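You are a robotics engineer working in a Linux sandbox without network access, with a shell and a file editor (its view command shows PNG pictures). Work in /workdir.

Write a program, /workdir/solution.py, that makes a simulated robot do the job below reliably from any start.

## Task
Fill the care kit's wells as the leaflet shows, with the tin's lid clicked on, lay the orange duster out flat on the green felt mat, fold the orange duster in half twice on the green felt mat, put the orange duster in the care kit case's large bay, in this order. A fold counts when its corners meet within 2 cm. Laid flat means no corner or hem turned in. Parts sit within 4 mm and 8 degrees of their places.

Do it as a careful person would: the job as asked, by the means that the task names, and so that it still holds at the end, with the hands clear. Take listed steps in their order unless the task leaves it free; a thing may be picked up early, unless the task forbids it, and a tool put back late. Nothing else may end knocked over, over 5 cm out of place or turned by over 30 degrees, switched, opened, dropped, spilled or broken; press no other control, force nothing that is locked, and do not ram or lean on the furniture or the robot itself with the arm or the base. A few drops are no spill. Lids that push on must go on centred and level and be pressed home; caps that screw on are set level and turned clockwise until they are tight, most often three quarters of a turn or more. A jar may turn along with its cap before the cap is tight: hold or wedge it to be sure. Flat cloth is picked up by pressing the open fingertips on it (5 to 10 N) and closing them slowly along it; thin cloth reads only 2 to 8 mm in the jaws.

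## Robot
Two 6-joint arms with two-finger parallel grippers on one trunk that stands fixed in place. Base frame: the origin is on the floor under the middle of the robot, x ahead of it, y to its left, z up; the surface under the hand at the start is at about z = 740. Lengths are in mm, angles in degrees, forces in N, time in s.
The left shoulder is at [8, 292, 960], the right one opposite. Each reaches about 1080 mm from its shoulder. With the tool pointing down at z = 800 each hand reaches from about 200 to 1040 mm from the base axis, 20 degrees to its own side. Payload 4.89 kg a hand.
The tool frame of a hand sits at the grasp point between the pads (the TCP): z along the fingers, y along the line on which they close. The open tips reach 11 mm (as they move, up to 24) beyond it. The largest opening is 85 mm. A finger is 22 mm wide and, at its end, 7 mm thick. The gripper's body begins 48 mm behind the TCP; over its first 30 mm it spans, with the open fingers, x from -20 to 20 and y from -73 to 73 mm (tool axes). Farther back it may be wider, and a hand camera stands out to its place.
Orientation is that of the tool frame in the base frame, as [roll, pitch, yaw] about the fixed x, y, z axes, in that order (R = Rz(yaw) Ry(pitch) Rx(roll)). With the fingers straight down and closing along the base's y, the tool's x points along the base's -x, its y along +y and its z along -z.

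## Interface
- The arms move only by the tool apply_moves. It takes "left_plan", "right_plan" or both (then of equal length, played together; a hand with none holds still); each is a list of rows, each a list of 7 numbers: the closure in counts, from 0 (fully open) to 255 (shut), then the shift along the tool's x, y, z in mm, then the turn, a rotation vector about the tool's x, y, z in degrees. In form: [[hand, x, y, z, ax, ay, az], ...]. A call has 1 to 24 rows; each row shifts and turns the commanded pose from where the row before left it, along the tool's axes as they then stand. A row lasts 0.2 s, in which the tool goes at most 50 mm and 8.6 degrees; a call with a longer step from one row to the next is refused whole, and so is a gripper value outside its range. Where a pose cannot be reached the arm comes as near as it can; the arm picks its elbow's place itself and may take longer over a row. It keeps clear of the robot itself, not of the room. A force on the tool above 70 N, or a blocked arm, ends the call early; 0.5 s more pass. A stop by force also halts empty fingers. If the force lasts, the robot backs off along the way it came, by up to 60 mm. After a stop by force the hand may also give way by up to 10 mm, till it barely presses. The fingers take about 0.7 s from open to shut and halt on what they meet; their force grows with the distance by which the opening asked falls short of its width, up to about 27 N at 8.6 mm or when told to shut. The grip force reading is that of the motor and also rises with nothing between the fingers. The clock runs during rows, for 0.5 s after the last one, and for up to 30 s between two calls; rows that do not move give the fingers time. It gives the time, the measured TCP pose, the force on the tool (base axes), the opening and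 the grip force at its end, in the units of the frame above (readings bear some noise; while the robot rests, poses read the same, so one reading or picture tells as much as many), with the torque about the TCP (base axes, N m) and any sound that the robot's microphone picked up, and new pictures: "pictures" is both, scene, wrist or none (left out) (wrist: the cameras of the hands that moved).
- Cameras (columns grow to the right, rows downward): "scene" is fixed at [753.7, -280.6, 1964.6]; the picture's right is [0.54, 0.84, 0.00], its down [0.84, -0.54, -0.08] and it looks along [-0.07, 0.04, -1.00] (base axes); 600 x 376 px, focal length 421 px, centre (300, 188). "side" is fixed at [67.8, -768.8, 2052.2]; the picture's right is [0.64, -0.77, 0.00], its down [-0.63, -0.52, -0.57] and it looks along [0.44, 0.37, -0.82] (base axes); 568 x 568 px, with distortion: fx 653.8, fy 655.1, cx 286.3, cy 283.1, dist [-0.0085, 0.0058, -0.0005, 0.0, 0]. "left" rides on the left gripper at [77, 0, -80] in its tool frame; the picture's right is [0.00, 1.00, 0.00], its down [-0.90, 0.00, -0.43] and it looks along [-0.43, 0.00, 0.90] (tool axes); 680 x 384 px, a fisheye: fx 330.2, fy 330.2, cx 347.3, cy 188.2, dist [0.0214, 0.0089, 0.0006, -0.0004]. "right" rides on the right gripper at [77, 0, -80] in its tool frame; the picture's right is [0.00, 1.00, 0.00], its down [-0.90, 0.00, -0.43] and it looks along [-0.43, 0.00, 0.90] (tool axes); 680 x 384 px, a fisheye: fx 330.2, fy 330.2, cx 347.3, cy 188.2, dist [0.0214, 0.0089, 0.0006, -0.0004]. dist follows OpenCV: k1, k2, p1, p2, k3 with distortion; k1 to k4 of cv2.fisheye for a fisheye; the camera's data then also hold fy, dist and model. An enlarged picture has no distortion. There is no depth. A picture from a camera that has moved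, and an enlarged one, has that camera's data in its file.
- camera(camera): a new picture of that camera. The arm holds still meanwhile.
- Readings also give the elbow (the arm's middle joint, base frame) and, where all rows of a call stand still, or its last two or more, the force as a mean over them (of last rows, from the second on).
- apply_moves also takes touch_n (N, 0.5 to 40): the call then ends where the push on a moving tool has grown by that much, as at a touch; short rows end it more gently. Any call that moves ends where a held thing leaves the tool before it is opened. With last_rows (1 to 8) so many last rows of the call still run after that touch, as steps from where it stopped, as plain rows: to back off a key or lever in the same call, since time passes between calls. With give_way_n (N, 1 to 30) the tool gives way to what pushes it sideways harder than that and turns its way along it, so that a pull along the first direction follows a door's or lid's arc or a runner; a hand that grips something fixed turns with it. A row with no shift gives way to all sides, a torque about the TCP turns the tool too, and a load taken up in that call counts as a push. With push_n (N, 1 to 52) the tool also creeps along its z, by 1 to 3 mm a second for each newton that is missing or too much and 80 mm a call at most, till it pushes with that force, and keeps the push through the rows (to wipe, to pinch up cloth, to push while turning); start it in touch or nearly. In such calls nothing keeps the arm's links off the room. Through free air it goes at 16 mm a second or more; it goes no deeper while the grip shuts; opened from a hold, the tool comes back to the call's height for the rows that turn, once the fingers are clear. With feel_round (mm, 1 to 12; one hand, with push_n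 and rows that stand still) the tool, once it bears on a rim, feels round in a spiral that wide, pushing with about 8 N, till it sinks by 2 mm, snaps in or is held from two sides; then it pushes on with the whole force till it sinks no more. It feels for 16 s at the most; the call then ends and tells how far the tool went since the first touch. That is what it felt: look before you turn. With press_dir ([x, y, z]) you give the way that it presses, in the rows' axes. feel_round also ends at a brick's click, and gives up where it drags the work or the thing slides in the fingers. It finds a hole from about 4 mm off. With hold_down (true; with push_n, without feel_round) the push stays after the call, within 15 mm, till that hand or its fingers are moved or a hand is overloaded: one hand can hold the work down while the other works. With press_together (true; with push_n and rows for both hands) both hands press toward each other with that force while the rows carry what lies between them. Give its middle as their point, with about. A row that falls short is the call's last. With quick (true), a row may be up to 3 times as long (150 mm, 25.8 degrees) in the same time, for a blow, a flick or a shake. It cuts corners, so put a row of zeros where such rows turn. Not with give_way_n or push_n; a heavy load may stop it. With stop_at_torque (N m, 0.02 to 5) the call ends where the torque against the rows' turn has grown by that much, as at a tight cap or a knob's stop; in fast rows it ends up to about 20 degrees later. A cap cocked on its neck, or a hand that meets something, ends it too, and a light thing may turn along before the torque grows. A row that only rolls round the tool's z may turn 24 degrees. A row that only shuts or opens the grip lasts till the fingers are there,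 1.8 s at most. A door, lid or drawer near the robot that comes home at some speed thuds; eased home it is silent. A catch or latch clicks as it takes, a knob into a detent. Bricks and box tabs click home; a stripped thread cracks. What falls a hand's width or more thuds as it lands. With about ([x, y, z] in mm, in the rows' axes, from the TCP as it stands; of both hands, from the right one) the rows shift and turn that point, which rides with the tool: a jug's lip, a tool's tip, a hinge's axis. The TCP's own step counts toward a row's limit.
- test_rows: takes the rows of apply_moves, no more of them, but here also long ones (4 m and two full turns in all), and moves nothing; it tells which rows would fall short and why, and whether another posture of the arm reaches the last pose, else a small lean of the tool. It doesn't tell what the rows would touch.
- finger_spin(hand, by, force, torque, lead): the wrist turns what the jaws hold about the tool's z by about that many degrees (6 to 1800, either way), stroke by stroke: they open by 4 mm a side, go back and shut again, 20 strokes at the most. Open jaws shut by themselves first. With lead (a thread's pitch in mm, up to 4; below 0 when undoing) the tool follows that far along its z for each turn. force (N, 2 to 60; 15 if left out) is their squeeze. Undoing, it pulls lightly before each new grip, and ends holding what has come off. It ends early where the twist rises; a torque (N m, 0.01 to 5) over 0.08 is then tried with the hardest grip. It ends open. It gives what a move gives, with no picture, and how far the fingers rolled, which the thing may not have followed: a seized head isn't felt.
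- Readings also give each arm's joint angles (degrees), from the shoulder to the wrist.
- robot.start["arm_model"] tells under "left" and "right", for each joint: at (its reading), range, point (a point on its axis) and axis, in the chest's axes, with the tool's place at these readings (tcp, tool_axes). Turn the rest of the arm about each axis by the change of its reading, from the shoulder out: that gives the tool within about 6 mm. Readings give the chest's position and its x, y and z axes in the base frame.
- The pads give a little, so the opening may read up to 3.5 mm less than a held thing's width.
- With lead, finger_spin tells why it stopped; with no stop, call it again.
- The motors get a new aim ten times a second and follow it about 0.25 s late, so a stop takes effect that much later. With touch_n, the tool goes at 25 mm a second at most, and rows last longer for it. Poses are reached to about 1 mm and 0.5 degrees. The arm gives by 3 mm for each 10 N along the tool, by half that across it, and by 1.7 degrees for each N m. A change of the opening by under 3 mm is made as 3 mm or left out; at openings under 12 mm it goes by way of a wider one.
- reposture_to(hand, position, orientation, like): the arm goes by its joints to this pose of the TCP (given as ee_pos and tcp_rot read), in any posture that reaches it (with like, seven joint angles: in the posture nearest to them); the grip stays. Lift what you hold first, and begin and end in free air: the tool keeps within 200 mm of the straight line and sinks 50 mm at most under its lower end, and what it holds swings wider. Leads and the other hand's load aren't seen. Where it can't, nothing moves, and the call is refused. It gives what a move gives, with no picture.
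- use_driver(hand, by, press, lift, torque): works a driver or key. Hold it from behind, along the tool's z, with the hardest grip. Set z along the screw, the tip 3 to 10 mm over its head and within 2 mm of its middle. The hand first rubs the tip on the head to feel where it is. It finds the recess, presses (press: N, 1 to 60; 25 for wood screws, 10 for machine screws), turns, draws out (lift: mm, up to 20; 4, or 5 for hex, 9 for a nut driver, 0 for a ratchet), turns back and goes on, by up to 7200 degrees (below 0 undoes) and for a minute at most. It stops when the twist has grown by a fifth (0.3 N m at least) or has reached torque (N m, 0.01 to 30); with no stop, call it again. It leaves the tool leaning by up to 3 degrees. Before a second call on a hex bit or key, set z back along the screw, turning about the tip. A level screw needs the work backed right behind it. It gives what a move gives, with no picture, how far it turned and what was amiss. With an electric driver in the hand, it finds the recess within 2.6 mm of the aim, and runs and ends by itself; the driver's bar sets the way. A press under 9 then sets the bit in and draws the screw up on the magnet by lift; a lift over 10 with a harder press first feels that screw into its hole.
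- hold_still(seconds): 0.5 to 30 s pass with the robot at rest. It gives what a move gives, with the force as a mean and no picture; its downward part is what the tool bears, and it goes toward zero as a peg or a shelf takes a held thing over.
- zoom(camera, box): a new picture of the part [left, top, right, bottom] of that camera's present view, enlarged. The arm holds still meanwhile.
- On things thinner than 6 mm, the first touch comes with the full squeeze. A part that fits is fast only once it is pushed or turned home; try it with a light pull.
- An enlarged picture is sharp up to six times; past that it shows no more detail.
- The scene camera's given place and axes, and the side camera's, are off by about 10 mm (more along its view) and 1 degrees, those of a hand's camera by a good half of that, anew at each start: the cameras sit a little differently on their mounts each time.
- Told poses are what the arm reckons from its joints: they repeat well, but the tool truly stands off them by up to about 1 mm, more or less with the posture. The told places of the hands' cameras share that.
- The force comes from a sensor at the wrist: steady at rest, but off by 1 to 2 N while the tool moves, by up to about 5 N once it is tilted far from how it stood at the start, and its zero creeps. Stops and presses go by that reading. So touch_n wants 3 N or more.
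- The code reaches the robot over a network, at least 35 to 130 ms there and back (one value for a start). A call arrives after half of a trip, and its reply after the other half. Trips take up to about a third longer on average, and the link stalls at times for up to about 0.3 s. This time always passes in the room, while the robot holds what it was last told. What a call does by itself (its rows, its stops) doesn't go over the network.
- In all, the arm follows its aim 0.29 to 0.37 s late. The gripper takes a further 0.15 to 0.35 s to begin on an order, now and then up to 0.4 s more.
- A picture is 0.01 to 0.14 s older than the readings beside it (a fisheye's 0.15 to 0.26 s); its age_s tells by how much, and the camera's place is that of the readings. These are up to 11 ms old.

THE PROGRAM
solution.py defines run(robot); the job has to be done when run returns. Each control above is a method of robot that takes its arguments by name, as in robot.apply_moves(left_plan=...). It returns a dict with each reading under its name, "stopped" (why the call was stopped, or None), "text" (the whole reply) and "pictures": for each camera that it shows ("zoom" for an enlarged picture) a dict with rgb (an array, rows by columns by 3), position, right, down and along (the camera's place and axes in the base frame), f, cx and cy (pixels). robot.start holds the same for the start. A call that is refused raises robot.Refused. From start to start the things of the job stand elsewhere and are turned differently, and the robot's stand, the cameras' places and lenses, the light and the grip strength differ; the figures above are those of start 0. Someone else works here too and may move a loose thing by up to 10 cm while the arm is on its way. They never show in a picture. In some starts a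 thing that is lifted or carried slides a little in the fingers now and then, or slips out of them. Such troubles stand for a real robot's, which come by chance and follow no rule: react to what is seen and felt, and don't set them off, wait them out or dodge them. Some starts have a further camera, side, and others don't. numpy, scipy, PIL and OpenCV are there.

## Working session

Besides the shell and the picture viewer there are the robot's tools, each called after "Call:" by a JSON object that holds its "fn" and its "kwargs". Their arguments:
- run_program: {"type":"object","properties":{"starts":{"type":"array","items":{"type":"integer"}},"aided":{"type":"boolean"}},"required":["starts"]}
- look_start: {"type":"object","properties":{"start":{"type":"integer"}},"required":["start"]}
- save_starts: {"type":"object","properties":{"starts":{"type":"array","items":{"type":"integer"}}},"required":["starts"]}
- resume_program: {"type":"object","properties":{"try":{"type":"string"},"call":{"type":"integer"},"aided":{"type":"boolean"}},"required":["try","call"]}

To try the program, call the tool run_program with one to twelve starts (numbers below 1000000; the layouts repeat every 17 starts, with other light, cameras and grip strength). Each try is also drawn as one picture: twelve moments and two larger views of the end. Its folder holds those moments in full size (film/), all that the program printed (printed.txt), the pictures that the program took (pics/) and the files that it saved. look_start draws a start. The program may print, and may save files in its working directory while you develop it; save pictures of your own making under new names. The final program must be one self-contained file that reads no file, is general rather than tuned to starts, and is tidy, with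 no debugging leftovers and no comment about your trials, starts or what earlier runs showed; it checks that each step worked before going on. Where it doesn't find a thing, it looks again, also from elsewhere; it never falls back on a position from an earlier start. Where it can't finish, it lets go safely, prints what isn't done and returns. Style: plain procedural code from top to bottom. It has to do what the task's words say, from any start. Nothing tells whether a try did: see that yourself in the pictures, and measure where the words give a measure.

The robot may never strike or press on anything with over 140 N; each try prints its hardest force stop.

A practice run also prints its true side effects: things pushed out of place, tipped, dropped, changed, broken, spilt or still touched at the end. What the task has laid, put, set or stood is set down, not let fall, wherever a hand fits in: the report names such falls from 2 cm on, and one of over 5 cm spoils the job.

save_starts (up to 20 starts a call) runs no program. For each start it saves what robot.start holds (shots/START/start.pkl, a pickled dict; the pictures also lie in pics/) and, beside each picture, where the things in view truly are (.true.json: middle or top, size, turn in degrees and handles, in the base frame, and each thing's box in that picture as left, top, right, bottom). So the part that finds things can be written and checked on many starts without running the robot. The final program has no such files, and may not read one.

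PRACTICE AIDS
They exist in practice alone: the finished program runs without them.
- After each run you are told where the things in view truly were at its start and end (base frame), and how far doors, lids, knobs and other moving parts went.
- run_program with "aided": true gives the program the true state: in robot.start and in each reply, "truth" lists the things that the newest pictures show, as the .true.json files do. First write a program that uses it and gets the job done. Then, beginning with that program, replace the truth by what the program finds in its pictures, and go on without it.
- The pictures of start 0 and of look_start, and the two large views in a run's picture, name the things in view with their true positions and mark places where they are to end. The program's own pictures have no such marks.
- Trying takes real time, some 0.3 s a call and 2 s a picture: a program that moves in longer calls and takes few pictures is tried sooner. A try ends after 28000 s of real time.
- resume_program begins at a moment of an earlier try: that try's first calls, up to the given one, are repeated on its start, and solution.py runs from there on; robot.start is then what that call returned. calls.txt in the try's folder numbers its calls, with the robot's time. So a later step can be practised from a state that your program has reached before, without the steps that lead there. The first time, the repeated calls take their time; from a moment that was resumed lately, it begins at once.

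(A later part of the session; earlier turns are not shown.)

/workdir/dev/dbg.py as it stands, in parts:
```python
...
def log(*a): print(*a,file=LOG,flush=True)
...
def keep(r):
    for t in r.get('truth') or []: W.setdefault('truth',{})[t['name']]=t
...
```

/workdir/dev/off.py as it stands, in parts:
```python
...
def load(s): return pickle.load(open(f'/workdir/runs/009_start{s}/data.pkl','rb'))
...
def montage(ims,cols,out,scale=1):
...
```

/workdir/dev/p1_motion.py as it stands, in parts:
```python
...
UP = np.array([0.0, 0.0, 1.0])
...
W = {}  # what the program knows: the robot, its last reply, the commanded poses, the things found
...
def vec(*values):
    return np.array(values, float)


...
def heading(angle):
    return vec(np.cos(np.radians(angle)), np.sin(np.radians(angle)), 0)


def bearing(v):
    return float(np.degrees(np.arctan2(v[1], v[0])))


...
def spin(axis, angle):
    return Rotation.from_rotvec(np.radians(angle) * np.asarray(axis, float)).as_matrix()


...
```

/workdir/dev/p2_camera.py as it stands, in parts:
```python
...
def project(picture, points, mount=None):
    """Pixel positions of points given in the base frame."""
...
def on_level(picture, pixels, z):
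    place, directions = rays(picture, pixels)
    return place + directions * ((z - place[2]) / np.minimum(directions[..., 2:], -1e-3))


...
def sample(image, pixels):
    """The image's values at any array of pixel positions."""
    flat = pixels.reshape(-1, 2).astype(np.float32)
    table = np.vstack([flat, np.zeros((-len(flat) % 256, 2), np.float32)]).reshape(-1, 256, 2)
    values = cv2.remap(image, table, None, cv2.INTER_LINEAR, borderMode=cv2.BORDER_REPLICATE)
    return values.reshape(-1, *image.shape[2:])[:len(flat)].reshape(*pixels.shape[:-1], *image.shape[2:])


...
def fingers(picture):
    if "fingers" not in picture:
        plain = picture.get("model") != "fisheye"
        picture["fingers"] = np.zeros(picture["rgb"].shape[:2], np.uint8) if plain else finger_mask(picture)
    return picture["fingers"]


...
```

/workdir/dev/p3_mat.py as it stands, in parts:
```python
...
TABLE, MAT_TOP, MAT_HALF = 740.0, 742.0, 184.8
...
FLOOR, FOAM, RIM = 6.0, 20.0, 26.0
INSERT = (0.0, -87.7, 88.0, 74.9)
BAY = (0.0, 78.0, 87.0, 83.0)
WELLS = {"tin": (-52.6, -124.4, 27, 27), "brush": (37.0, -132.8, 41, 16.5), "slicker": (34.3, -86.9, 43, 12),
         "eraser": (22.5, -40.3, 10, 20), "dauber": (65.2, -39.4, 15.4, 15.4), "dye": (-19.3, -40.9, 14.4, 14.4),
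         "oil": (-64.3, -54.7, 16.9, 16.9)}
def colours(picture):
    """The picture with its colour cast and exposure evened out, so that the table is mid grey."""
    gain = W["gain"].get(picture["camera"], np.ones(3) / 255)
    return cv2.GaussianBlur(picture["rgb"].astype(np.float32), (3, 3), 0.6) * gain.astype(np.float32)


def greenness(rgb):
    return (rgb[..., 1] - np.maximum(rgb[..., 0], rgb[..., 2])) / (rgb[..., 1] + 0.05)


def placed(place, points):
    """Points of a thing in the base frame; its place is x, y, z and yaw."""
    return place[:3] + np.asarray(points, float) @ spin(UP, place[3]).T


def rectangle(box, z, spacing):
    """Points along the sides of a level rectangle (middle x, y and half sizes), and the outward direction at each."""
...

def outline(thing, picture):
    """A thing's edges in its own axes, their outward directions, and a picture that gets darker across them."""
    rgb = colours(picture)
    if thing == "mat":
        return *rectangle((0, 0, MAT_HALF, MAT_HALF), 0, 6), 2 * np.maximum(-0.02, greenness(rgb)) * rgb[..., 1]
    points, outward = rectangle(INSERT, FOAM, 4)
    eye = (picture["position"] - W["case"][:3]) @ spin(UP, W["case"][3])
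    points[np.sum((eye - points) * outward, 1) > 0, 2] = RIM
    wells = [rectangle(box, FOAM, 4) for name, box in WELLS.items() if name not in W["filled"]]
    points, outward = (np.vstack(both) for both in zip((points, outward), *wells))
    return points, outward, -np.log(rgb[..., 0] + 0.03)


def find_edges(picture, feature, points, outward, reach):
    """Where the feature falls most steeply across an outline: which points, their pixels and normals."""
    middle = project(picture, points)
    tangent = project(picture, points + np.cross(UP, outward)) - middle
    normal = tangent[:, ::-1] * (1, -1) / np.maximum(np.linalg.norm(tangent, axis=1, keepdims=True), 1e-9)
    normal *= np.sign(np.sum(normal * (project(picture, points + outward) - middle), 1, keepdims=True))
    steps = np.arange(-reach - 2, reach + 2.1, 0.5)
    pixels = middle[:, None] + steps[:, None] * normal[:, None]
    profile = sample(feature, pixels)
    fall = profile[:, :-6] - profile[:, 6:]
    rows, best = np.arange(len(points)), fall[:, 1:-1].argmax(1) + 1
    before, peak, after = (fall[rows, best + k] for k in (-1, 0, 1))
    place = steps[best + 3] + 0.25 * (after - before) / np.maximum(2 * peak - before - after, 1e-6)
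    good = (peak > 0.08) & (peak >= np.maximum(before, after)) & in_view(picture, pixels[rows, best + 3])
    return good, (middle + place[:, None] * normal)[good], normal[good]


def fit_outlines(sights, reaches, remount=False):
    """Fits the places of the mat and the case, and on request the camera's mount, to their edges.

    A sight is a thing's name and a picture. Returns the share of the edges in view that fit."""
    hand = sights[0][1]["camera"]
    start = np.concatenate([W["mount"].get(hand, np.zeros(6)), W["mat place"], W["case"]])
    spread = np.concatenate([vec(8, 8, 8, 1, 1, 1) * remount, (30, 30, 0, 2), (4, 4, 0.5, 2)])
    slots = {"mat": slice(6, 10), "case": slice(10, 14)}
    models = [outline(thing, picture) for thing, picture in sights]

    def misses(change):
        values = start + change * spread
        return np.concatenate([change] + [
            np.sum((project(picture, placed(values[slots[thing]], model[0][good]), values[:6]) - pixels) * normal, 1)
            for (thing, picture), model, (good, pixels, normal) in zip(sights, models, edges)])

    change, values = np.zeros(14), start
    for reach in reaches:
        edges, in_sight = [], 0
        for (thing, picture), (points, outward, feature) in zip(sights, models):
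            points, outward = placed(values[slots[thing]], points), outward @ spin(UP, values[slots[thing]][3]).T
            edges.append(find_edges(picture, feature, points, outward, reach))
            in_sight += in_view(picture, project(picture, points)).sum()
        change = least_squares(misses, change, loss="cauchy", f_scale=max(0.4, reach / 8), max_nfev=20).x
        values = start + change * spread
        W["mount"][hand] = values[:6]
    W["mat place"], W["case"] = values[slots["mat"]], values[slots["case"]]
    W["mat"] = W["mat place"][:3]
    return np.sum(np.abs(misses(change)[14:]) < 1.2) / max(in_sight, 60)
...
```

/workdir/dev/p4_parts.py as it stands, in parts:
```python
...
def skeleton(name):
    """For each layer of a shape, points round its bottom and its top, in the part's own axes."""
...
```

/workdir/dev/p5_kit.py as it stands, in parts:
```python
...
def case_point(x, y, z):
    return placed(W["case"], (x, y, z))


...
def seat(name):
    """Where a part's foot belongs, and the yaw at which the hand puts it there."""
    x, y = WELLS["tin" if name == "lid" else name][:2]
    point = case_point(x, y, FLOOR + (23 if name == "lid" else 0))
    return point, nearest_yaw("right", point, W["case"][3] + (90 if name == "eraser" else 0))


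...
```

```bash
cd /workdir/dev; cat xc.py; cat off.py; cat lg; cat rows.py; cat /workdir/runs/013_start24/log.txt | cut -c1-230 | tail -50
```

```text
SIDE={'left':1,'right':-1}
def mat(): return np.array(truth('green felt mat')['top'])
def pinch(h,p,yaw,opening=45,push=7,z=744,tag='pinch',near=None):
    W['grip'][h]=counts(opening)
    if near is None: near=azimuth(h,p)-SIDE[h]*45
    yaw=near+wrap(yaw-near,180)
    low=at_height(p,z+tip_length(opening)+8); R=reaching(h,low,yaw)
    high=at_height(p,840)
    glide({h:[(high,reaching(h,high,yaw)),(low,R)]})
    move(h,at_height(p,z+tip_length(opening)-8),step=4,touch_n=4)
    rows=[[counts(o),0,0,0,0,0,0] for o in [opening,*np.linspace(opening,14,5)[1:],0]]
    W['reply']=W['robot'].apply_moves(**{h+'_plan':rows},push_n=push)
    W['grip'][h]=255; W['aim'][h]=pose(h); st(tag)
def park(h):
    m=mat(); go(h,vec(min(m[0]-150,600),m[1]+SIDE[h]*400,1000),0)
def letgo(h):
    set_jaws(h,45); shift(h,UP*70)
def corners():
    take('scene'); return cl()
def stretch(mid,z):
    pl,pr=pose('left')[0],pose('right')[0]
    d=np.linalg.norm((pl-pr)[:2]); d=max(170,min(d,290)-30)
    ways={h:[] for h in HANDS}
    b=bearing(pl-pr)
    for h in HANDS:
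        p=at_height((pl+pr)/2,z-120)+heading(b)*SIDE[h]*d/2
        ways[h].append((p,reaching(h,p,yaw_of(h))))
        p=at_height(mid,z)+vec(0,SIDE[h]*d/2,0)
        y=yaw_of(h)+90-b
        ways[h].append((p,reaching(h,p,y)))
    glide(ways,step=40); st('raised')
    glide({h:[(W['aim'][h][0]+vec(0,SIDE[h]*(345-d)/2,0),W['aim'][h][1])] for h in HANDS},step=4,touch_n=3.5); st('stretched')
    d=np.linalg.norm(pose('left')[0]-pose('right')[0]); log('span',d)
    return d
def lay2(x0,x1,y,d,hang,tag):
    ways={h:[] for h in HANDS}
    for h in HANDS:
        for x,z in ((x0,742+hang+30),(x0+(x1-x0)*0.5,742+hang*0.45+30),(x1,772)):
            p=vec(x,y+SIDE[h]*(d/2-3),z); ways[h].append((p,reaching(h,p,yaw_of(h))))
    glide({h:ways[h][:1] for h in HANDS},rest=2); topview(tag+'hang','side'); cl('hang')
    glide({h:ways[h][1:] for h in HANDS},step=30); st(tag)
def jawrows(hands,ops,keep,push=None):
    """keep[h]: direction (base) from the tool's middle to the finger that stays put"""
    plans={}
    for h in hands:
        R=W['aim'][h][1]; rows=[]
        for a,b in zip(ops[:-1],ops[1:]):
            d=keep[h]*(a-b)/2
            rows.append([counts(b),*(R.T@d).tolist(),0,0,0]); W['aim'][h]=(W['aim'][h][0]+d,R)
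        plans[h+'_plan']=rows; W['grip'][h]=counts(ops[-1])
    W['reply']=W['robot'].apply_moves(**plans,**({'push_n':push} if push else {}))
    if push:
        for h in hands: W['aim'][h]=pose(h)
def hempinch(spots,yaw,keep,opening=45,z=744,push=7):
    for h in spots: W['grip'][h]=counts(opening)
    ways={}
    for h,p in spots.items():
        low=at_height(p,z+tip_length(opening)+8); high=at_height(p,840)
        ways[h]=[(high,reaching(h,high,yaw)),(low,reaching(h,low,yaw))]
    glide(ways)
    for h,p in spots.items(): move(h,at_height(p,z+tip_length(opening)-8),step=4,touch_n=4)
    jawrows(list(spots),[opening,opening,*np.linspace(opening,14,5)[1:],0],keep,push); st('hempinch')
def both(mid,d,yaw=0,pitch=0):
    return {h:(mid+heading(yaw+90)*SIDE[h]*d/2,reaching(h,mid+heading(yaw+90)*SIDE[h]*d/2,yaw,pitch)) for h in HANDS}
def glide2(steps,**k):
    return glide({h:[s[h] for s in steps] for h in HANDS},**k)
def nearpinch():
    c=corners(); i=np.argsort(c[:,0])[:2]; l,r=sorted(c[i],key=lambda p:-p[1])
    t=unit(at_height(l-r,0)); n=np.cross(t,UP); yaw=bearing(n)
    hempinch({'left':l-t*32+n*7,'right':r+t*32+n*7},yaw,{'left':-t,'right':t})
    save('held',np.hstack([take(h)['rgb'][40:330,180:520] for h in HANDS]))
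    return c,l,r,yaw
def release2(yaw=0,push=None):
    t=heading(yaw+90)
    jawrows(HANDS,[0,15,30,45],{'left':-t,'right':t},push); st('open')
    save('open',np.hstack([take(h)['rgb'][40:330,180:520] for h in HANDS]))
    glide({h:[(W['aim'][h][0]+UP*70,W['aim'][h][1])] for h in HANDS})
    m=mat(); glide2([both(vec(m[0]-170,m[1],950),500),both(vec(m[0]-170,m[1],1000),800)])
import sys,pickle,glob,json,time
for f in sorted(glob.glob('/workdir/dev/p[0-9]*.py')): exec(open(f).read())
from PIL import Image
np.set_printoptions(suppress=True,linewidth=200,precision=2)
W['mount']={}; W['gain']={}
STARTS=[17,2,3,4,5,8,9,11,12,13,14,24]
def load(s): return pickle.load(open(f'/workdir/runs/009_start{s}/data.pkl','rb'))
def loadcal(s):
    W.update(pickle.load(open(f'/workdir/dev/cal{s}.pkl','rb'))); return load(s)
def montage(ims,cols,out,scale=1):
    ims=[i if i.dtype==np.uint8 else np.clip(i*255,0,255).astype(np.uint8) for i in ims]
    h=max(i.shape[0] for i in ims); w=max(i.shape[1] for i in ims)
    rows=-(-len(ims)//cols); M=np.zeros((rows*h,cols*w,3),np.uint8)
    for k,i in enumerate(ims):
        if i.ndim==2: i=np.dstack([i]*3)
        M[k//cols*h:k//cols*h+i.shape[0],k%cols*w:k%cols*w+i.shape[1]]=i
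    if scale!=1: M=cv2.resize(M,None,fx=scale,fy=scale,interpolation=cv2.INTER_AREA if scale<1 else cv2.INTER_CUBIC)
    Image.fromarray(M).save('/workdir/pics/'+out)
def truths(s):
    T={}
    for f in glob.glob(f'/workdir/shots/{s}/pics/*.true.json'):
        j=json.load(open(f))
        for t in (j if isinstance(j,list) else j.get('things',j)): T[t['name']]=t
    return T
W['base']={'left':vec(60,420,960),'right':vec(60,-420,960)}
FULL=dict(tin='beeswax tin',lid='beeswax tin lid',brush='buffing brush',slicker='edge slicker',eraser='suede eraser',dauber='wool dauber',dye='leather dye bottle',oil='leather oil bottle')
def tpose(T,n):
    t=T[FULL[n]]; return vec(*t['centre'][:2],t['foot_top_z'][0]), t['yaw']+(90 if n=='eraser' else 0)
#!/bin/bash
sed -E 's/ F \[[^]]*\]//g; s/stopped in row//' /workdir/runs/$1/log.txt | cut -c1-${2:-170}
import sys,glob
from PIL import Image, ImageDraw
out,h,pat=sys.argv[1],int(sys.argv[2]),sys.argv[3]
rows=[]
for d in sys.argv[4:]:
    r=[]
    for f in sorted(sum([glob.glob(f'{d}/{p}') for p in pat.split(',')],[])):
        im=Image.open(f).convert('RGB'); im=im.resize((im.width*h//im.height,h),Image.LANCZOS)
        ImageDraw.Draw(im).text((3,3),d.split('/')[-1]+' '+f.split('/')[-1][:-4],fill=(255,0,255)); r.append(im)
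    cur=[];w=0
    for im in r:
        if w+im.width>2040: rows.append(cur);cur=[];w=0
        cur.append(im);w+=im.width
    if cur: rows.append(cur)
M=Image.new('RGB',(max(sum(i.width for i in r) for r in rows),h*len(rows)))
for j,r in enumerate(rows):
    x=0
    for im in r: M.paste(im,(x,j*h)); x+=im.width
M.save(out)
[688/377 #227] lowered eraser (0, -1.3) [0.1 0.9 9.4] | stopped in row 8 (right hand): the force on the to | gap 35.2 17.3 F [-0.6 -0.3  1. ] T [0.02, -0.04, 0.01]
[692/380 #229] above eraser [-0.2  0.  17.5] |  | gap 35.2 17.3 F [-0.7 -0.2 -0.6] T [0.01, -0.08, 0.02]
[695/382 #230] lowered eraser (1.3, 1.3) [0.4 0.3 8.5] | stopped in row 8 (right hand): the force on the to | gap 35.2 17.3 F [ 0.2  0.3 -0.1] T [-0.03, -0.05, 0.01]
[699/384 #232] above eraser [-0.5 -0.1 18.3] |  | gap 35.2 17.3 F [-0.8 -0.5 -0.9] T [0.04, -0.07, -0.02]
[702/386 #233] lowered eraser (-1.3, 1.3) [-0.6  0.2  9.4] | stopped in row 7 (right hand): the force on the to | gap 35.2 17.3 F [-0.4 -0.3  0.6] T [0.0, -0.07, 0.03]
[706/388 #235] above eraser [ 0.4 -0.1 17.8] |  | gap 35.2 17.3 F [-0.6 -0.2 -0.3] T [0.01, -0.08, 0.0]
[709/390 #236] lowered eraser (-1.3, -1.3) [-0.2 -0.4  9.5] | stopped in row 8 (right hand): the force on the to | gap 35.2 17.3 F [-0.8 -0.3  0.8] T [0.01, -0.12, 0.01]
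[712/393 #238] above eraser [-0.1  0.3 17.8] |  | gap 35.2 17.3 F [-0.8  0.  -1. ] T [-0.01, -0.11, 0.0]
[715/395 #239] lowered eraser (1.3, -1.3) [ 0.2 -0.   9.5] | stopped in row 7 (right hand): the force on the to | gap 35.2 17.3 F [-0.4 -0.1  1.1] T [-0.02, -0.09, -0.01]
[723/399 #243] filled eraser False 0.61 0.85 [4.  2.5 0. ] |  | gap 35.2 85.1 F [-0.4 -0.3 -0.3] T [0.03, -0.05, -0.02] | true [852.0, -502.0, 777.0] -56.0 4
[731/404 #246] inspect dauber 0.47 [752.4 135.7 740. ] |  | gap 35.2 85.1 F [-0.8 -0.3  0.1] T [0.03, -0.09, 0.02] | true [752.0, 136.0, 766.0] 29.0 0
[743/412 #250] picked dauber 30.25 [ 0.6  0.  -0.5] |  | gap 35.2 20.0 F [-0.6 -0.1  0.2] T [0.0, -0.08, -0.01]
[760/419 #254] hover dauber 0.71 [0.5 1.4 2. ] |  | gap 35.2 20.0 F [-0.6 -0.2 -0.3] T [-0.02, -0.08, 0.02] | true [876.0, -537.0, 811.0] -58.0 1
[764/422 #256] above dauber [ 0.6 -0.4 17.3] |  | gap 35.2 20.0 F [-0.8 -0.5  0.2] T [0.05, -0.09, 0.02]
[768/425 #257] lowered dauber (0, 0) [ 0.6 -0.2 -5.8] |  | gap 35.2 20.0 F [-0.5 -0.1  0.2] T [-0.02, -0.06, 0.01]
[776/429 #261] filled dauber True 0.94 0.25 [0.  2.2 0. ] |  | gap 35.2 85.1 F [-0.8 -0.2 -0.2] T [0.01, -0.1, -0.01] | true [877.0, -535.0, 772.0] -58.0 0
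[782/432 #263] inspect dye 0.38 [737.5 228.7 740. ] |  | gap 85.1 85.1 F [-0.5 -0.3 -0.3] T [0.04, -0.05, 0.01] | true [736.0, 230.0, 774.0] 35.0 0
[791/440 #267] picked dye 63.32 [ 0.3 -0.2 -0.3] |  | gap 26.9 85.1 F [-0.5 -0.3  0.1] T [0.03, -0.07, 0.0]
[803/447 #271] set down dye [0.6 0.5 0.1] | stopped in row 8 (left hand): the force on the too | gap 26.9 85.1 F [-0.4 -0.3 -0.2] T [0.03, -0.05, 0.01]
[818/456 #277] inspect dye 0.32 [685.2  55.  742. ] |  | gap 45.1 85.1 F [-0.2 -0.5  0.2] T [0.06, 0.01, 0.0] | true [685.0, 55.0, 776.0] 40.0 0
[828/464 #281] picked dye 99.0 [ 0.2 -0.  -0. ] |  | gap 45.1 26.9 F [-0.6 -0.2  0.1] T [0.04, -0.07, 0.0]
[850/471 #285] hover dye 0.67 [-1.   1.9  0.3] |  | gap 45.1 26.9 F [-0.9 -0.5 -0.3] T [0.04, -0.07, -0.02] | true [829.0, -466.0, 821.0] -44.0 0
[856/474 #287] above dye [-0.2  0.  16.3] |  | gap 45.1 26.9 F [-0.4 -0.3 -0.3] T [0.02, -0.07, 0.01]
[864/477 #288] lowered dye (0, 0) [ 0.1 -0.3 -6.1] |  | gap 45.1 26.9 F [-0.7 -0.1  0.1] T [-0.01, -0.09, 0.03]
[875/481 #292] filled dye True 0.78 0.25 [-1.   1.2  0. ] |  | gap 45.1 85.1 F [-1.1  0.  -0.7] T [0.01, -0.14, 0.01] | true [828.0, -465.0, 780.0] -44.0 0
[880/483 #294] inspect oil 0.43 [830.6 221.6 740. ] |  | gap 85.1 84.8 F [-0.8  0.  -0.3] T [-0.05, -0.11, 0.01] | true [829.0, 223.0, 778.0] 40.0 0
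[888/491 #298] picked oil 83.08 [0.2 0.  0.6] |  | gap 31.2 85.1 F [-0.9 -0.1 -0.4] T [-0.02, -0.11, 0.01]
[903/498 #302] set down oil [-0.  -0.2  0.2] | stopped in row 8 (left hand): the force on the too | gap 31.2 85.1 F [-1.1 -0.2 -0.2] T [0.01, -0.13, -0.03]
[915/507 #308] inspect oil 0.52 [684.9  54.9 742. ] |  | gap 50.4 85.1 F [-0.7 -0.1  0. ] T [0.0, -0.11, 0.01] | true [683.0, 55.0, 780.0] 45.0 0
[926/515 #312] picked oil 99.0 [-0.3  0.  -0.2] |  | gap 50.4 31.7 F [-0.8 -0.3  0.4] T [0.08, -0.06, 0.0]
[937/521 #316] hover oil 0.71 [-0.7  2.1  0.5] |  | gap 50.4 31.7 F [-0.7 -0.3 -0.3] T [0.03, -0.09, 0.0] | true [792.0, -434.0, 826.0] -39.0 1
[940/524 #318] above oil [-0.3 -0.5 17.3] |  | gap 50.4 31.7 F [-0.7  0.2 -0.7] T [-0.05, -0.06, 0.01]
[944/526 #319] lowered oil (0, 0) [-0.1 -0.6  7.2] | stopped in row 7 (right hand): the force on the to | gap 50.4 31.7 F [-0.6 -0.2  0.4] T [0.0, -0.05, 0.03]
[946/528 #321] above oil [-0.1 -0.3 17.8] |  | gap 50.4 31.7 F [-0.6  0.3 -0.5] T [-0.06, -0.06, 0.0]
[950/531 #322] lowered oil (1.3, 0) [-0.  -1.4  4.9] | stopped in row 10 (right hand): the force on the t | gap 50.4 31.7 F [ 1.1 -2.3 -0.7] T [-0.12, -0.14, 0.01]
[956/533 #324] above oil [-0.5  0.1 18.2] |  | gap 50.4 31.7 F [-0.9  0.1 -1. ] T [-0.02, -0.1, -0.01]
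[960/535 #325] lowered oil (-1.3, 0) [-0.5 -0.   7.1] | stopped in row 9 (right hand): the force on the to | gap 50.4 31.7 F [-0.3  0.   0.1] T [-0.03, -0.06, 0.03]
[965/538 #327] above oil [ 0.  -0.2 17.9] |  | gap 50.4 31.7 F [-0.5  0.  -0.5] T [0.0, -0.07, -0.01]
[970/540 #328] lowered oil (0, 1.3) [ 0.  -0.6  7. ] | stopped in row 8 (right hand): the force on the to | gap 50.4 31.7 F [-0.9  0.2  0.3] T [-0.05, -0.12, 0.01]
[975/542 #330] above oil [ 0.6 -0.2 18.3] |  | gap 50.4 31.7 F [-0.4  0.  -1.2] T [-0.04, -0.04, 0.0]
[980/544 #331] lowered oil (0, -1.3) [ 0.9 -0.9  6.1] | stopped in row 9 (right hand): the force on the to | gap 50.4 31.7 F [ 0.  -1.3  0. ] T [-0.02, -0.09, 0.01]
[982/547 #333] above oil [ 0.3  0.  17.6] |  | gap 50.4 31.7 F [-0.4 -0.3 -1. ] T [0.04, -0.04, 0.01]
[985/549 #334] lowered oil (1.3, 1.3) [ 0.2 -0.6  5.6] | stopped in row 9 (right hand): the force on the to | gap 50.4 31.7 F [-0.4 -1.1  0.7] T [-0.02, -0.06, 0.01]
[987/551 #336] above oil [-0.1 -0.5 17.7] |  | gap 50.4 31.7 F [-0.4 -0.2 -0.8] T [0.01, -0.02, 0.0]
[990/554 #337] lowered oil (-1.3, 1.3) [-0.2 -0.2  6.9] | stopped in row 8 (right hand): the force on the to | gap 50.4 31.7 F [-0.3 -0.2  0.3] T [0.0, -0.02, 0.0]
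[992/556 #339] above oil [ 0.1 -0.2 17.8] |  | gap 50.4 31.7 F [-0.7  0.  -0.8] T [-0.04, -0.09, 0.0]
[997/558 #340] lowered oil (-1.3, -1.3) [0.3 0.4 7.2] | stopped in row 9 (right hand): the force on the to | gap 50.4 31.7 F [-1.   0.1  0.4] T [-0.02, -0.17, 0.02]
[1000/560 #342] above oil [ 0.1 -0.4 17.1] |  | gap 50.4 31.7 F [-0.6  0.  -0.5] T [-0.03, -0.06, 0.0]
[1004/564 #343] lowered oil (1.3, -1.3) [ 0.5 -0.9 -4.6] |  | gap 50.4 31.7 F [ 1.9 -2.3  0.5] T [-0.02, -0.19, 0.01]
[1010/568 #347] filled oil True 0.82 0.23 [ 0.5 -0.5  0. ] |  | gap 50.4 85.1 F [-0.9 -0.1 -0.4] T [-0.02, -0.12, -0.02] | true [790.0, -435.0, 784.0] -39.0 0
```

```bash
cd /workdir; grep -E "case|hover|filled" runs/013_start24/log.txt | cut -c1-60,100-230 | sed -E 's/F \[[^]]*\] T \[[^]]*\]//' | head -20; cat > /tmp/t1.py <<'E'
exec(open('/workdir/dev/off.py').read())
K=pickle.load(open('/workdir/runs/013_start24/keep.pkl','rb'))
print(len(K))
def hidden(picture, parts):
    mask = fingers(picture).copy()
    for name, foot, axes in parts:
        hull = cv2.convexHull(project(picture, foot + skeleton(name).reshape(-1, 3) @ axes.T).astype(np.int32))
        cv2.fillConvexPoly(mask, hull, 255)
        cv2.polylines(mask, [hull], True, 255, 15)
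    return dict(picture, fingers=mask)
def fit2(sights,reaches,zs):
    import inspect as I
ims=[]
src=open('/workdir/dev/p3_mat.py').read().replace('(4, 4, 0.5, 2)','(4, 4, 0, 2)'); exec(src)
z0=None
for tag,name,pic,w,filled,ps in K:
    W.update(w); W['mount']=dict(w['mount']); W['filled']=filled; W['mat place']=vec(*w['mat'],0)
    if z0 is None: z0=w['case'][2]
    old=w['case'].copy(); W['case']=old.copy(); W['case'][2]=740.3
    parts=[(n,seat(n)[0],spin(UP,seat(n)[1])) for n in filled]
    if tag=='hover': parts.append((name,ps[0]+w['hold']*UP,spin(UP,bearing(-ps[1][:,0]))))
    p=hidden(pic,parts)
    sh=fit_outlines([('case',p)],(14,6,3,2))
    print(tag,name,old,W['case'],round(sh,2), 'wells mid',case_point(0,-88,20)[:2])
    im=pic['rgb'].copy(); im[p['fingers']>0]//=2
    pts,out,f=outline('case',p)
    for u,v in project(p,placed(W['case'],pts)): 
        if 0<=u<680 and 0<=v<384: im[int(v+.5)%384,int(u+.5)%680]=(0,255,255)
    ims.append(im)
montage(ims[4:13],3,'a.png')
E
python3 /tmp/t1.py
```

```text
[67/44 #28] case 0.81 [ 873.5 -459.5  740.   303.8] [873.0,  
[301/146 #84] hover tin 0.65 [-1.1  1.3  1. ] |  | gap 66.4  0.01] | true [739.0, -485.0, 794.0] -125.0 0
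[314/156 #91] filled tin True 0.87 0.43 [-0.8 -0.5  0. ] |  .05, -0.04, -0.01] | true [739.0, -484.0, 761.0] -125.0 0
[388/196 #115] hover lid 0.73 [ 0.2  0.5 -0.4] |  | gap 69.6, 0.0] | true [740.0, -484.0, 804.0] -113.0 1
[418/208 #123] filled lid True 0.86 0.36 [ 1.2 -0.5  0. ] | -0.02, -0.02, 0.0] | true [742.0, -484.0, 774.0] -113.0 0
[488/250 #147] hover brush 0.67 [ 0.3 -0.4 -0.3] |  | gap 48, 0.01] | true [785.0, -563.0, 797.0] -56.0 0
[506/260 #154] filled brush True 0.83 0.77 [ 0. -1.  0.] |  .02, -0.02, -0.01] | true [784.0, -564.0, 761.0] -56.0 0
[568/301 #178] hover slicker 0.4 [-2.   1.1  3.1] |  | gap 4.08, 0.0] | true [820.0, -535.0, 796.0] -56.0 0
[595/315 #188] filled slicker True 0.6 -0.12 [-2.2  2.   0.  T [0.06, -0.06, 0.01] | true [819.0, -536.0, 760.0] -57.0 0
[657/355 #212] hover eraser 0.59 [-1.  -1.7 -1.6] |  | gap 3.08, 0.02] | true [852.0, -501.0, 805.0] -57.0 0
[723/399 #243] filled eraser False 0.61 0.85 [4.  2.5 0. ] |[0.03, -0.05, -0.02] | true [852.0, -502.0, 777.0] -56.0 4
[760/419 #254] hover dauber 0.71 [0.5 1.4 2. ] |  | gap 35.28, 0.02] | true [876.0, -537.0, 811.0] -58.0 1
[776/429 #261] filled dauber True 0.94 0.25 [0.  2.2 0. ] | 0.01, -0.1, -0.01] | true [877.0, -535.0, 772.0] -58.0 0
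[850/471 #285] hover dye 0.67 [-1.   1.9  0.3] |  | gap 45.1, -0.02] | true [829.0, -466.0, 821.0] -44.0 0
[875/481 #292] filled dye True 0.78 0.25 [-1.   1.2  0. ] | 0.01, -0.14, 0.01] | true [828.0, -465.0, 780.0] -44.0 0
[937/521 #316] hover oil 0.71 [-0.7  2.1  0.5] |  | gap 50.4, 0.0] | true [792.0, -434.0, 826.0] -39.0 1
[1010/568 #347] filled oil True 0.82 0.23 [ 0.5 -0.5  0. ] |[-0.02, -0.12, -0.02] | true [790.0, -435.0, 784.0] -39.0 0
16
hover tin [ 872.4  -458.6   741.02  303.67] [ 872.45 -458.71  740.3   303.71] 0.69 wells mid [ 799.25 -507.55]
filled tin [ 872.45 -458.33  741.54  303.89] [ 873.06 -458.88  740.3   303.87] 0.86 wells mid [ 799.99 -507.92]
hover lid [ 872.78 -458.54  741.15  303.6 ] [ 873.02 -458.77  740.3   303.59] 0.72 wells mid [ 799.71 -507.45]
filled lid [ 873.56 -458.37  740.98  303.83] [ 873.94 -458.73  740.3   303.79] 0.88 wells mid [ 800.8  -507.67]
hover brush [ 873.88 -458.8   740.66  303.82] [ 874.01 -458.84  740.3   303.85] 0.81 wells mid [ 800.92 -507.85]
filled brush [ 873.88 -459.17  741.29  303.67] [ 874.29 -459.22  740.3   303.74] 0.83 wells mid [ 801.11 -508.09]
hover slicker [ 872.14 -458.24  744.35  303.49] [ 873.9  -458.9   740.3   303.84] 0.82 wells mid [ 800.81 -507.91]
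filled slicker [ 873.54 -460.06  746.09  303.35] [ 873.27 -459.28  740.3   303.76] 0.64 wells mid [ 800.11 -508.18]
hover eraser [ 872.41 -461.7   744.53  303.48] [ 873.58 -459.16  740.3   303.83] 0.78 wells mid [ 800.48 -508.15]
filled eraser [ 872.88 -461.24  744.05  303.43] [ 873.78 -458.55  740.3   304.84] 0.56 wells mid [ 801.55 -508.82]
hover dauber [ 873.29 -459.79  746.04  303.46] [ 874.16 -459.17  740.3   303.48] 0.77 wells mid [ 800.77 -507.72]
filled dauber [ 873.6  -460.43  745.97  303.39] [ 875.75 -462.47  740.3   303.44] 0.86 wells mid [ 802.32 -510.97]
hover dye [ 872.58 -458.54  746.26  303.39] [ 873.6 -458.1  740.3  303.4] 0.62 wells mid [ 800.13 -506.54]
filled dye [ 872.38 -459.1   746.31  303.33] [ 873.11 -458.77  740.3   303.4 ] 0.81 wells mid [ 799.64 -507.21]
hover oil [ 871.74 -456.98  746.85  303.36] [ 874.53 -457.77  740.3   303.39] 0.64 wells mid [ 801.05 -506.19]
filled oil [ 869.79 -456.54  749.62  303.38] [ 872.96 -457.53  740.3   303.42] 0.79 wells mid [ 799.51 -505.99]
```

View /workdir/pics/a.png

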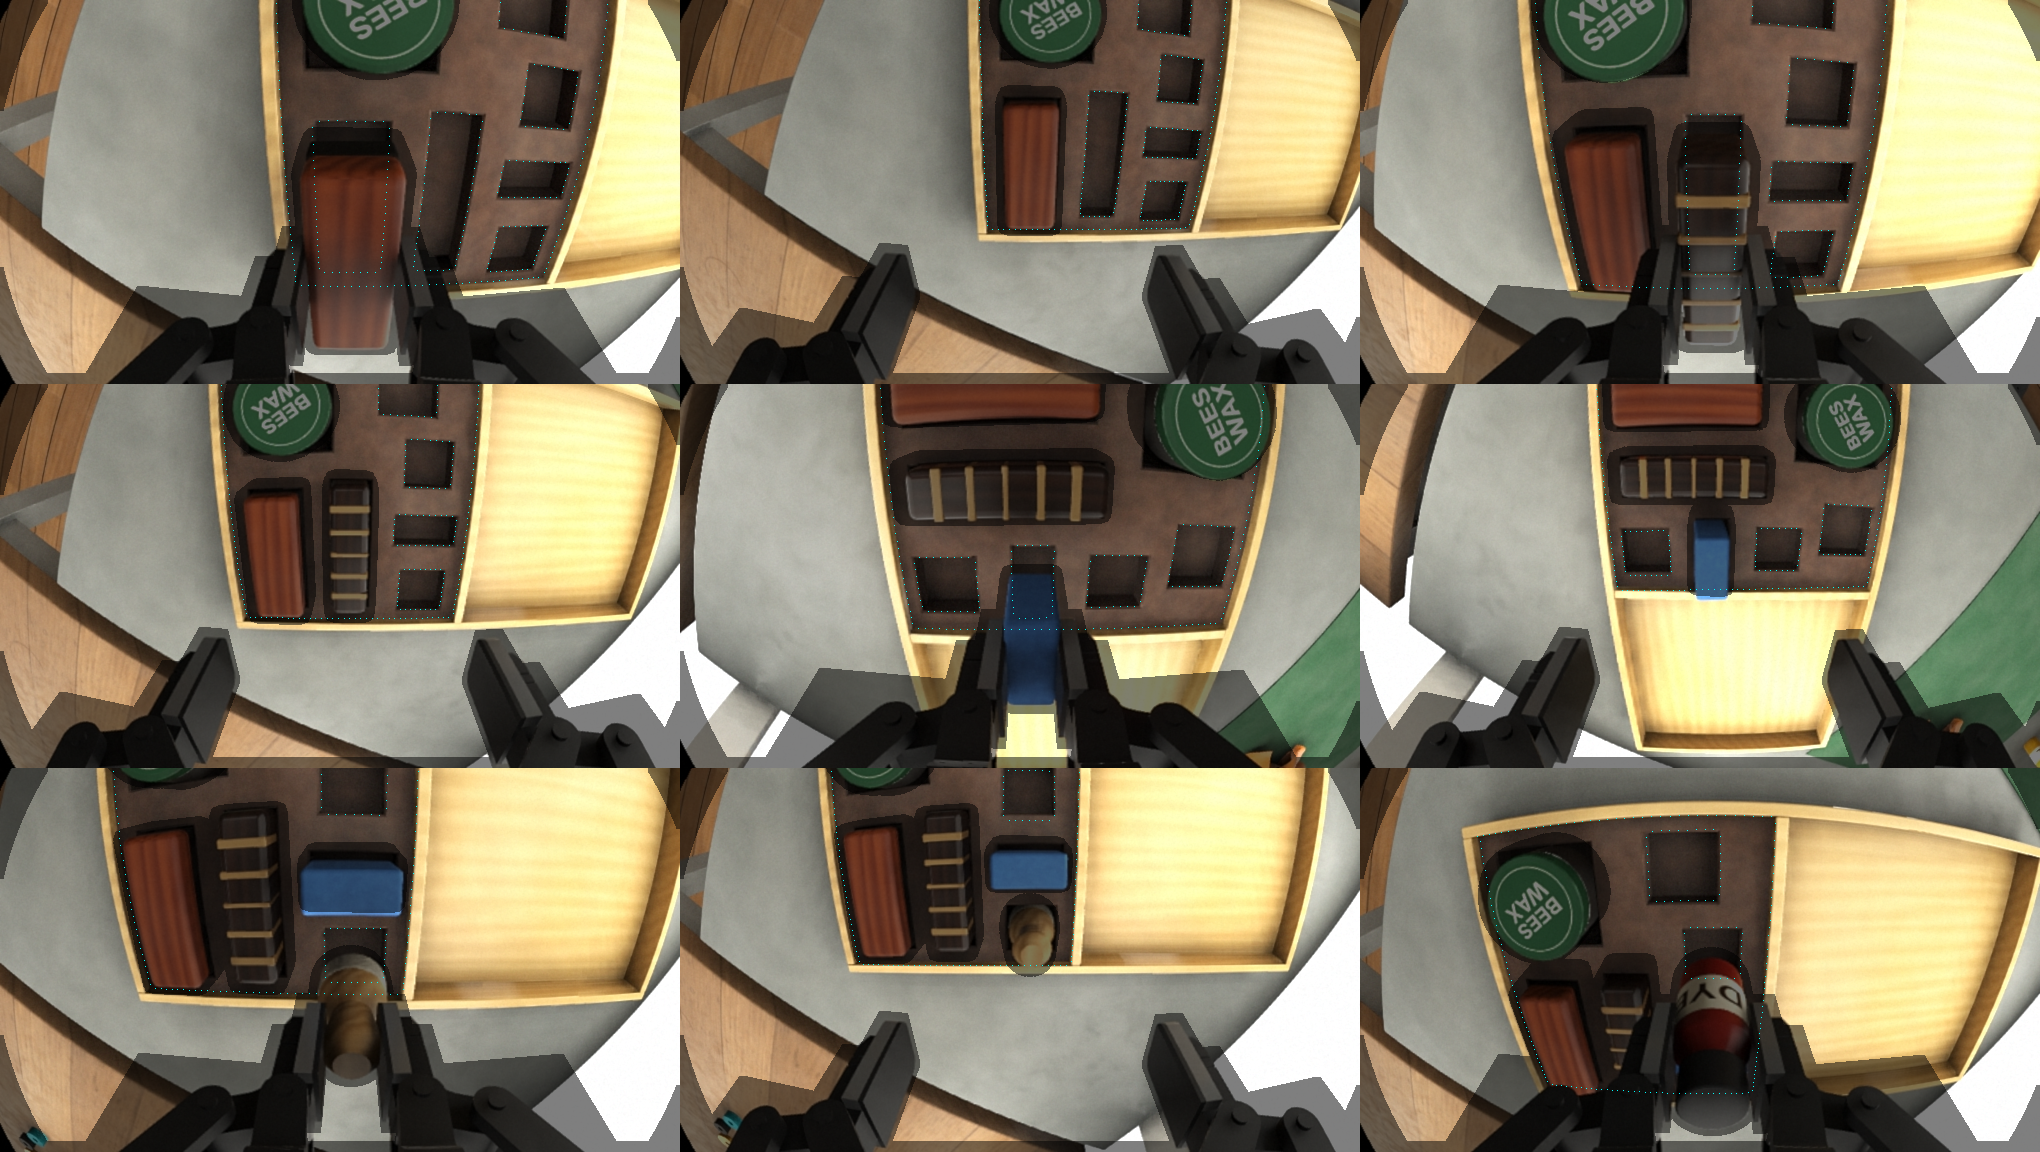

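```bash
cd /workdir/dev; python3 - <<'E'
s=open('p3_mat.py').read()
a=s.index('def outline('); b=s.index('def find_edges')
s=s[:a]+'''def outlines(thing, picture):
    """A thing's edges in its own axes, their outward directions, and a picture that gets darker across them."""
    rgb = colours(picture)
    if thing == "mat":
        return [(*rectangle((0, 0, MAT_HALF, MAT_HALF), 0, 6), 2 * np.maximum(-0.02, greenness(rgb)) * rgb[..., 1])]
    eye = (picture["position"] - W["case"][:3]) @ spin(UP, W["case"][3])
    wells = [rectangle(box, FOAM, 4) for name, box in WELLS.items() if name not in W["filled"]]
    points, outward = rectangle(INSERT, RIM, 4)
    behind_rim = np.sum((eye - points) * outward, 1) > -10
    inner = [np.vstack(both) for both in zip((points[behind_rim], outward[behind_rim]), *wells)]
    points, outward = rectangle(CASE, RIM, 6)
    over_rim = np.sum((eye - points) * outward, 1) < 0
    return [(*inner, -np.log(rgb[..., 0] + 0.03)), (points[over_rim], outward[over_rim], 1.5 * (rgb[..., 0] - rgb[..., 2]))]


'''+s[b:]
s=s.replace("INSERT = (0.0","CASE = (0.0, 0.0, 95.0, 169.0)\nINSERT = (0.0")
s=s.replace('(4, 4, 0.5, 2)','(4, 4, 0.5 * remount, 2)')
s=s.replace('''    models = [outline(thing, picture) for thing, picture in sights]
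''','''    models = [(slots[thing], picture, *outline) for thing, picture in sights for outline in outlines(thing, picture)]
''')
s=s.replace('''            np.sum((project(picture, placed(values[slots[thing]], model[0][good]), values[:6]) - pixels) * normal, 1)
            for (thing, picture), model, (good, pixels, normal) in zip(sights, models, edges)])''','''            np.sum((project(picture, placed(values[slot], points[good]), values[:6]) - pixels) * normal, 1)
            for (slot, picture, points, _, _), (good, pixels, normal) in zip(models, edges)])''')
s=s.replace('''        for (thing, picture), (points, outward, feature) in zip(sights, models):
            points, outward = placed(values[slots[thing]], points), outward @ spin(UP, values[slots[thing]][3]).T''','''        for slot, picture, points, outward, feature in models:
            points, outward = placed(values[slot], points), outward @ spin(UP, values[slot][3]).T''')
s=s.replace('''    flat = pixels.reshape''','''    flat = pixels.reshape''')
open('p3_mat.py','w').write(s)
s=open('p2_camera.py').read()
s=s.replace("np.zeros((-len(flat) % 256, 2), np.float32)","np.zeros((256 - len(flat) % 256, 2), np.float32)")
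open('p2_camera.py','w').write(s)
E
cat > /tmp/t1.py <<'E'
exec(open('/workdir/dev/off.py').read())
def hidden(picture, parts):
    mask = fingers(picture).copy()
    for name, foot, axes in parts:
        hull = cv2.convexHull(project(picture, foot + skeleton(name).reshape(-1, 3) @ axes.T).astype(np.int32))
        cv2.fillConvexPoly(mask, hull, 255)
        cv2.polylines(mask, [hull], True, 255, 15)
    return dict(picture, fingers=mask)
for run in ('24','17'):
  K=pickle.load(open(f'/workdir/runs/013_start{run}/keep.pkl','rb'))
  ims=[]
  for tag,name,pic,w,filled,ps in K:
    W.update(w); W['mount']=dict(w['mount']); W['filled']=filled; W['mat place']=vec(*w['mat'],0)
    old=w['case'].copy(); W['case']=old.copy(); W['case'][2]=740.0
    parts=[(n,seat(n)[0],spin(UP,seat(n)[1])) for n in filled]
    if tag=='hover': parts.append((name,ps[0]+w['hold']*UP,spin(UP,bearing(-ps[1][:,0]))))
    p=hidden(pic,parts)
    sh=fit_outlines([('case',p)],(14,6,3,2))
    r=[]
    pts,out,f=outlines('case',p)[1]
    P=placed(W['case'],pts); O=out@spin(UP,W['case'][3]).T
    g,pix,n=find_edges(p,f,P,O,4)
    d=np.sum((on_level(p,pix,766)-P[g])*O[g],1)
    for k in range(4):
        m=(out[g]@heading(90*k))>0.9
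        r.append(round(float(np.median(d[m])),1) if m.sum()>4 else None)
    print(tag,name,W['case'],round(sh,2), 'wells mid',case_point(0,-88,20)[:2],r)
E
python3 /tmp/t1.py
```

```text
hover tin [ 872.63 -458.71  740.    303.68] 0.68 wells mid [ 799.4  -507.52] [-3.7, -3.5, None, -0.1]
filled tin [ 873.37 -459.03  740.    303.69] 0.85 wells mid [ 800.15 -507.85] [0.2, -4.5, None, 0.1]
hover lid [ 873.13 -458.69  740.    303.64] 0.68 wells mid [ 799.86 -507.44] [-3.1, -2.7, None, 0.2]
filled lid [ 874.13 -458.66  740.    303.46] 0.82 wells mid [ 800.71 -507.17] [-4.3, -5.2, None, 0.2]
hover brush [ 874.37 -458.98  740.    303.66] 0.97 wells mid [ 801.12 -507.75] [0.4, None, None, -0.0]
filled brush [ 874.46 -459.1   740.    303.57] 0.97 wells mid [ 801.14 -507.76] [-0.2, 1.9, None, 0.0]
hover slicker [ 874.25 -459.06  740.    303.6 ] 0.95 wells mid [ 800.96 -507.76] [0.5, None, None, 0.0]
filled slicker [ 873.59 -459.44  740.    303.38] 0.94 wells mid [ 800.11 -507.85] [0.1, -4.6, None, -0.0]
hover eraser [ 873.47 -458.83  740.    303.81] 0.83 wells mid [ 800.35 -507.79] [-0.2, None, 1.0, None]
filled eraser [ 873.41 -459.41  740.    303.46] 0.82 wells mid [ 800.   -507.93] [-0.1, -5.8, 0.3, None]
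hover dauber [ 873.36 -458.9   740.    303.41] 0.84 wells mid [ 799.9  -507.35] [-0.1, 0.4, None, 0.1]
filled dauber [ 873.38 -459.19  740.    303.4 ] 0.95 wells mid [ 799.91 -507.63] [-0.0, 0.2, None, 0.1]
hover dye [ 873.26 -459.05  740.    303.44] 0.75 wells mid [ 799.83 -507.55] [None, 1.2, None, 0.2]
filled dye [ 873.1  -459.92  740.    303.  ] 0.83 wells mid [ 799.3  -507.84] [0.6, 0.5, None, 0.1]
hover oil [ 872.85 -459.08  740.    303.34] 0.54 wells mid [ 799.33 -507.45] [None, -2.1, None, 0.0]
filled oil [ 872.41 -457.99  740.    303.45] 0.73 wells mid [ 798.99 -506.49] [1.0, -4.3, None, 0.1]
hover tin [ 668.52 -565.41  740.    201.51] 0.94 wells mid [ 636.25 -483.54] [None, 0.4, 0.1, -0.3]
filled tin [ 668.93 -565.3   740.    201.41] 0.98 wells mid [ 636.81 -483.37] [None, -0.0, 0.2, -0.1]
hover lid [ 668.73 -565.24  740.    201.57] 0.94 wells mid [ 636.39 -483.4 ] [None, None, 0.0, -0.3]
filled lid [ 669.01 -565.41  740.    201.38] 0.97 wells mid [ 636.92 -483.46] [None, -0.2, 0.1, -0.2]
hover brush [ 668.38 -566.17  740.    201.43] 0.98 wells mid [ 636.22 -484.26] [None, -0.3, 0.7, -0.1]
filled brush [ 668.38 -566.27  740.    201.35] 1.0 wells mid [ 636.34 -484.31] [None, -0.3, 0.9, -0.1]
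```

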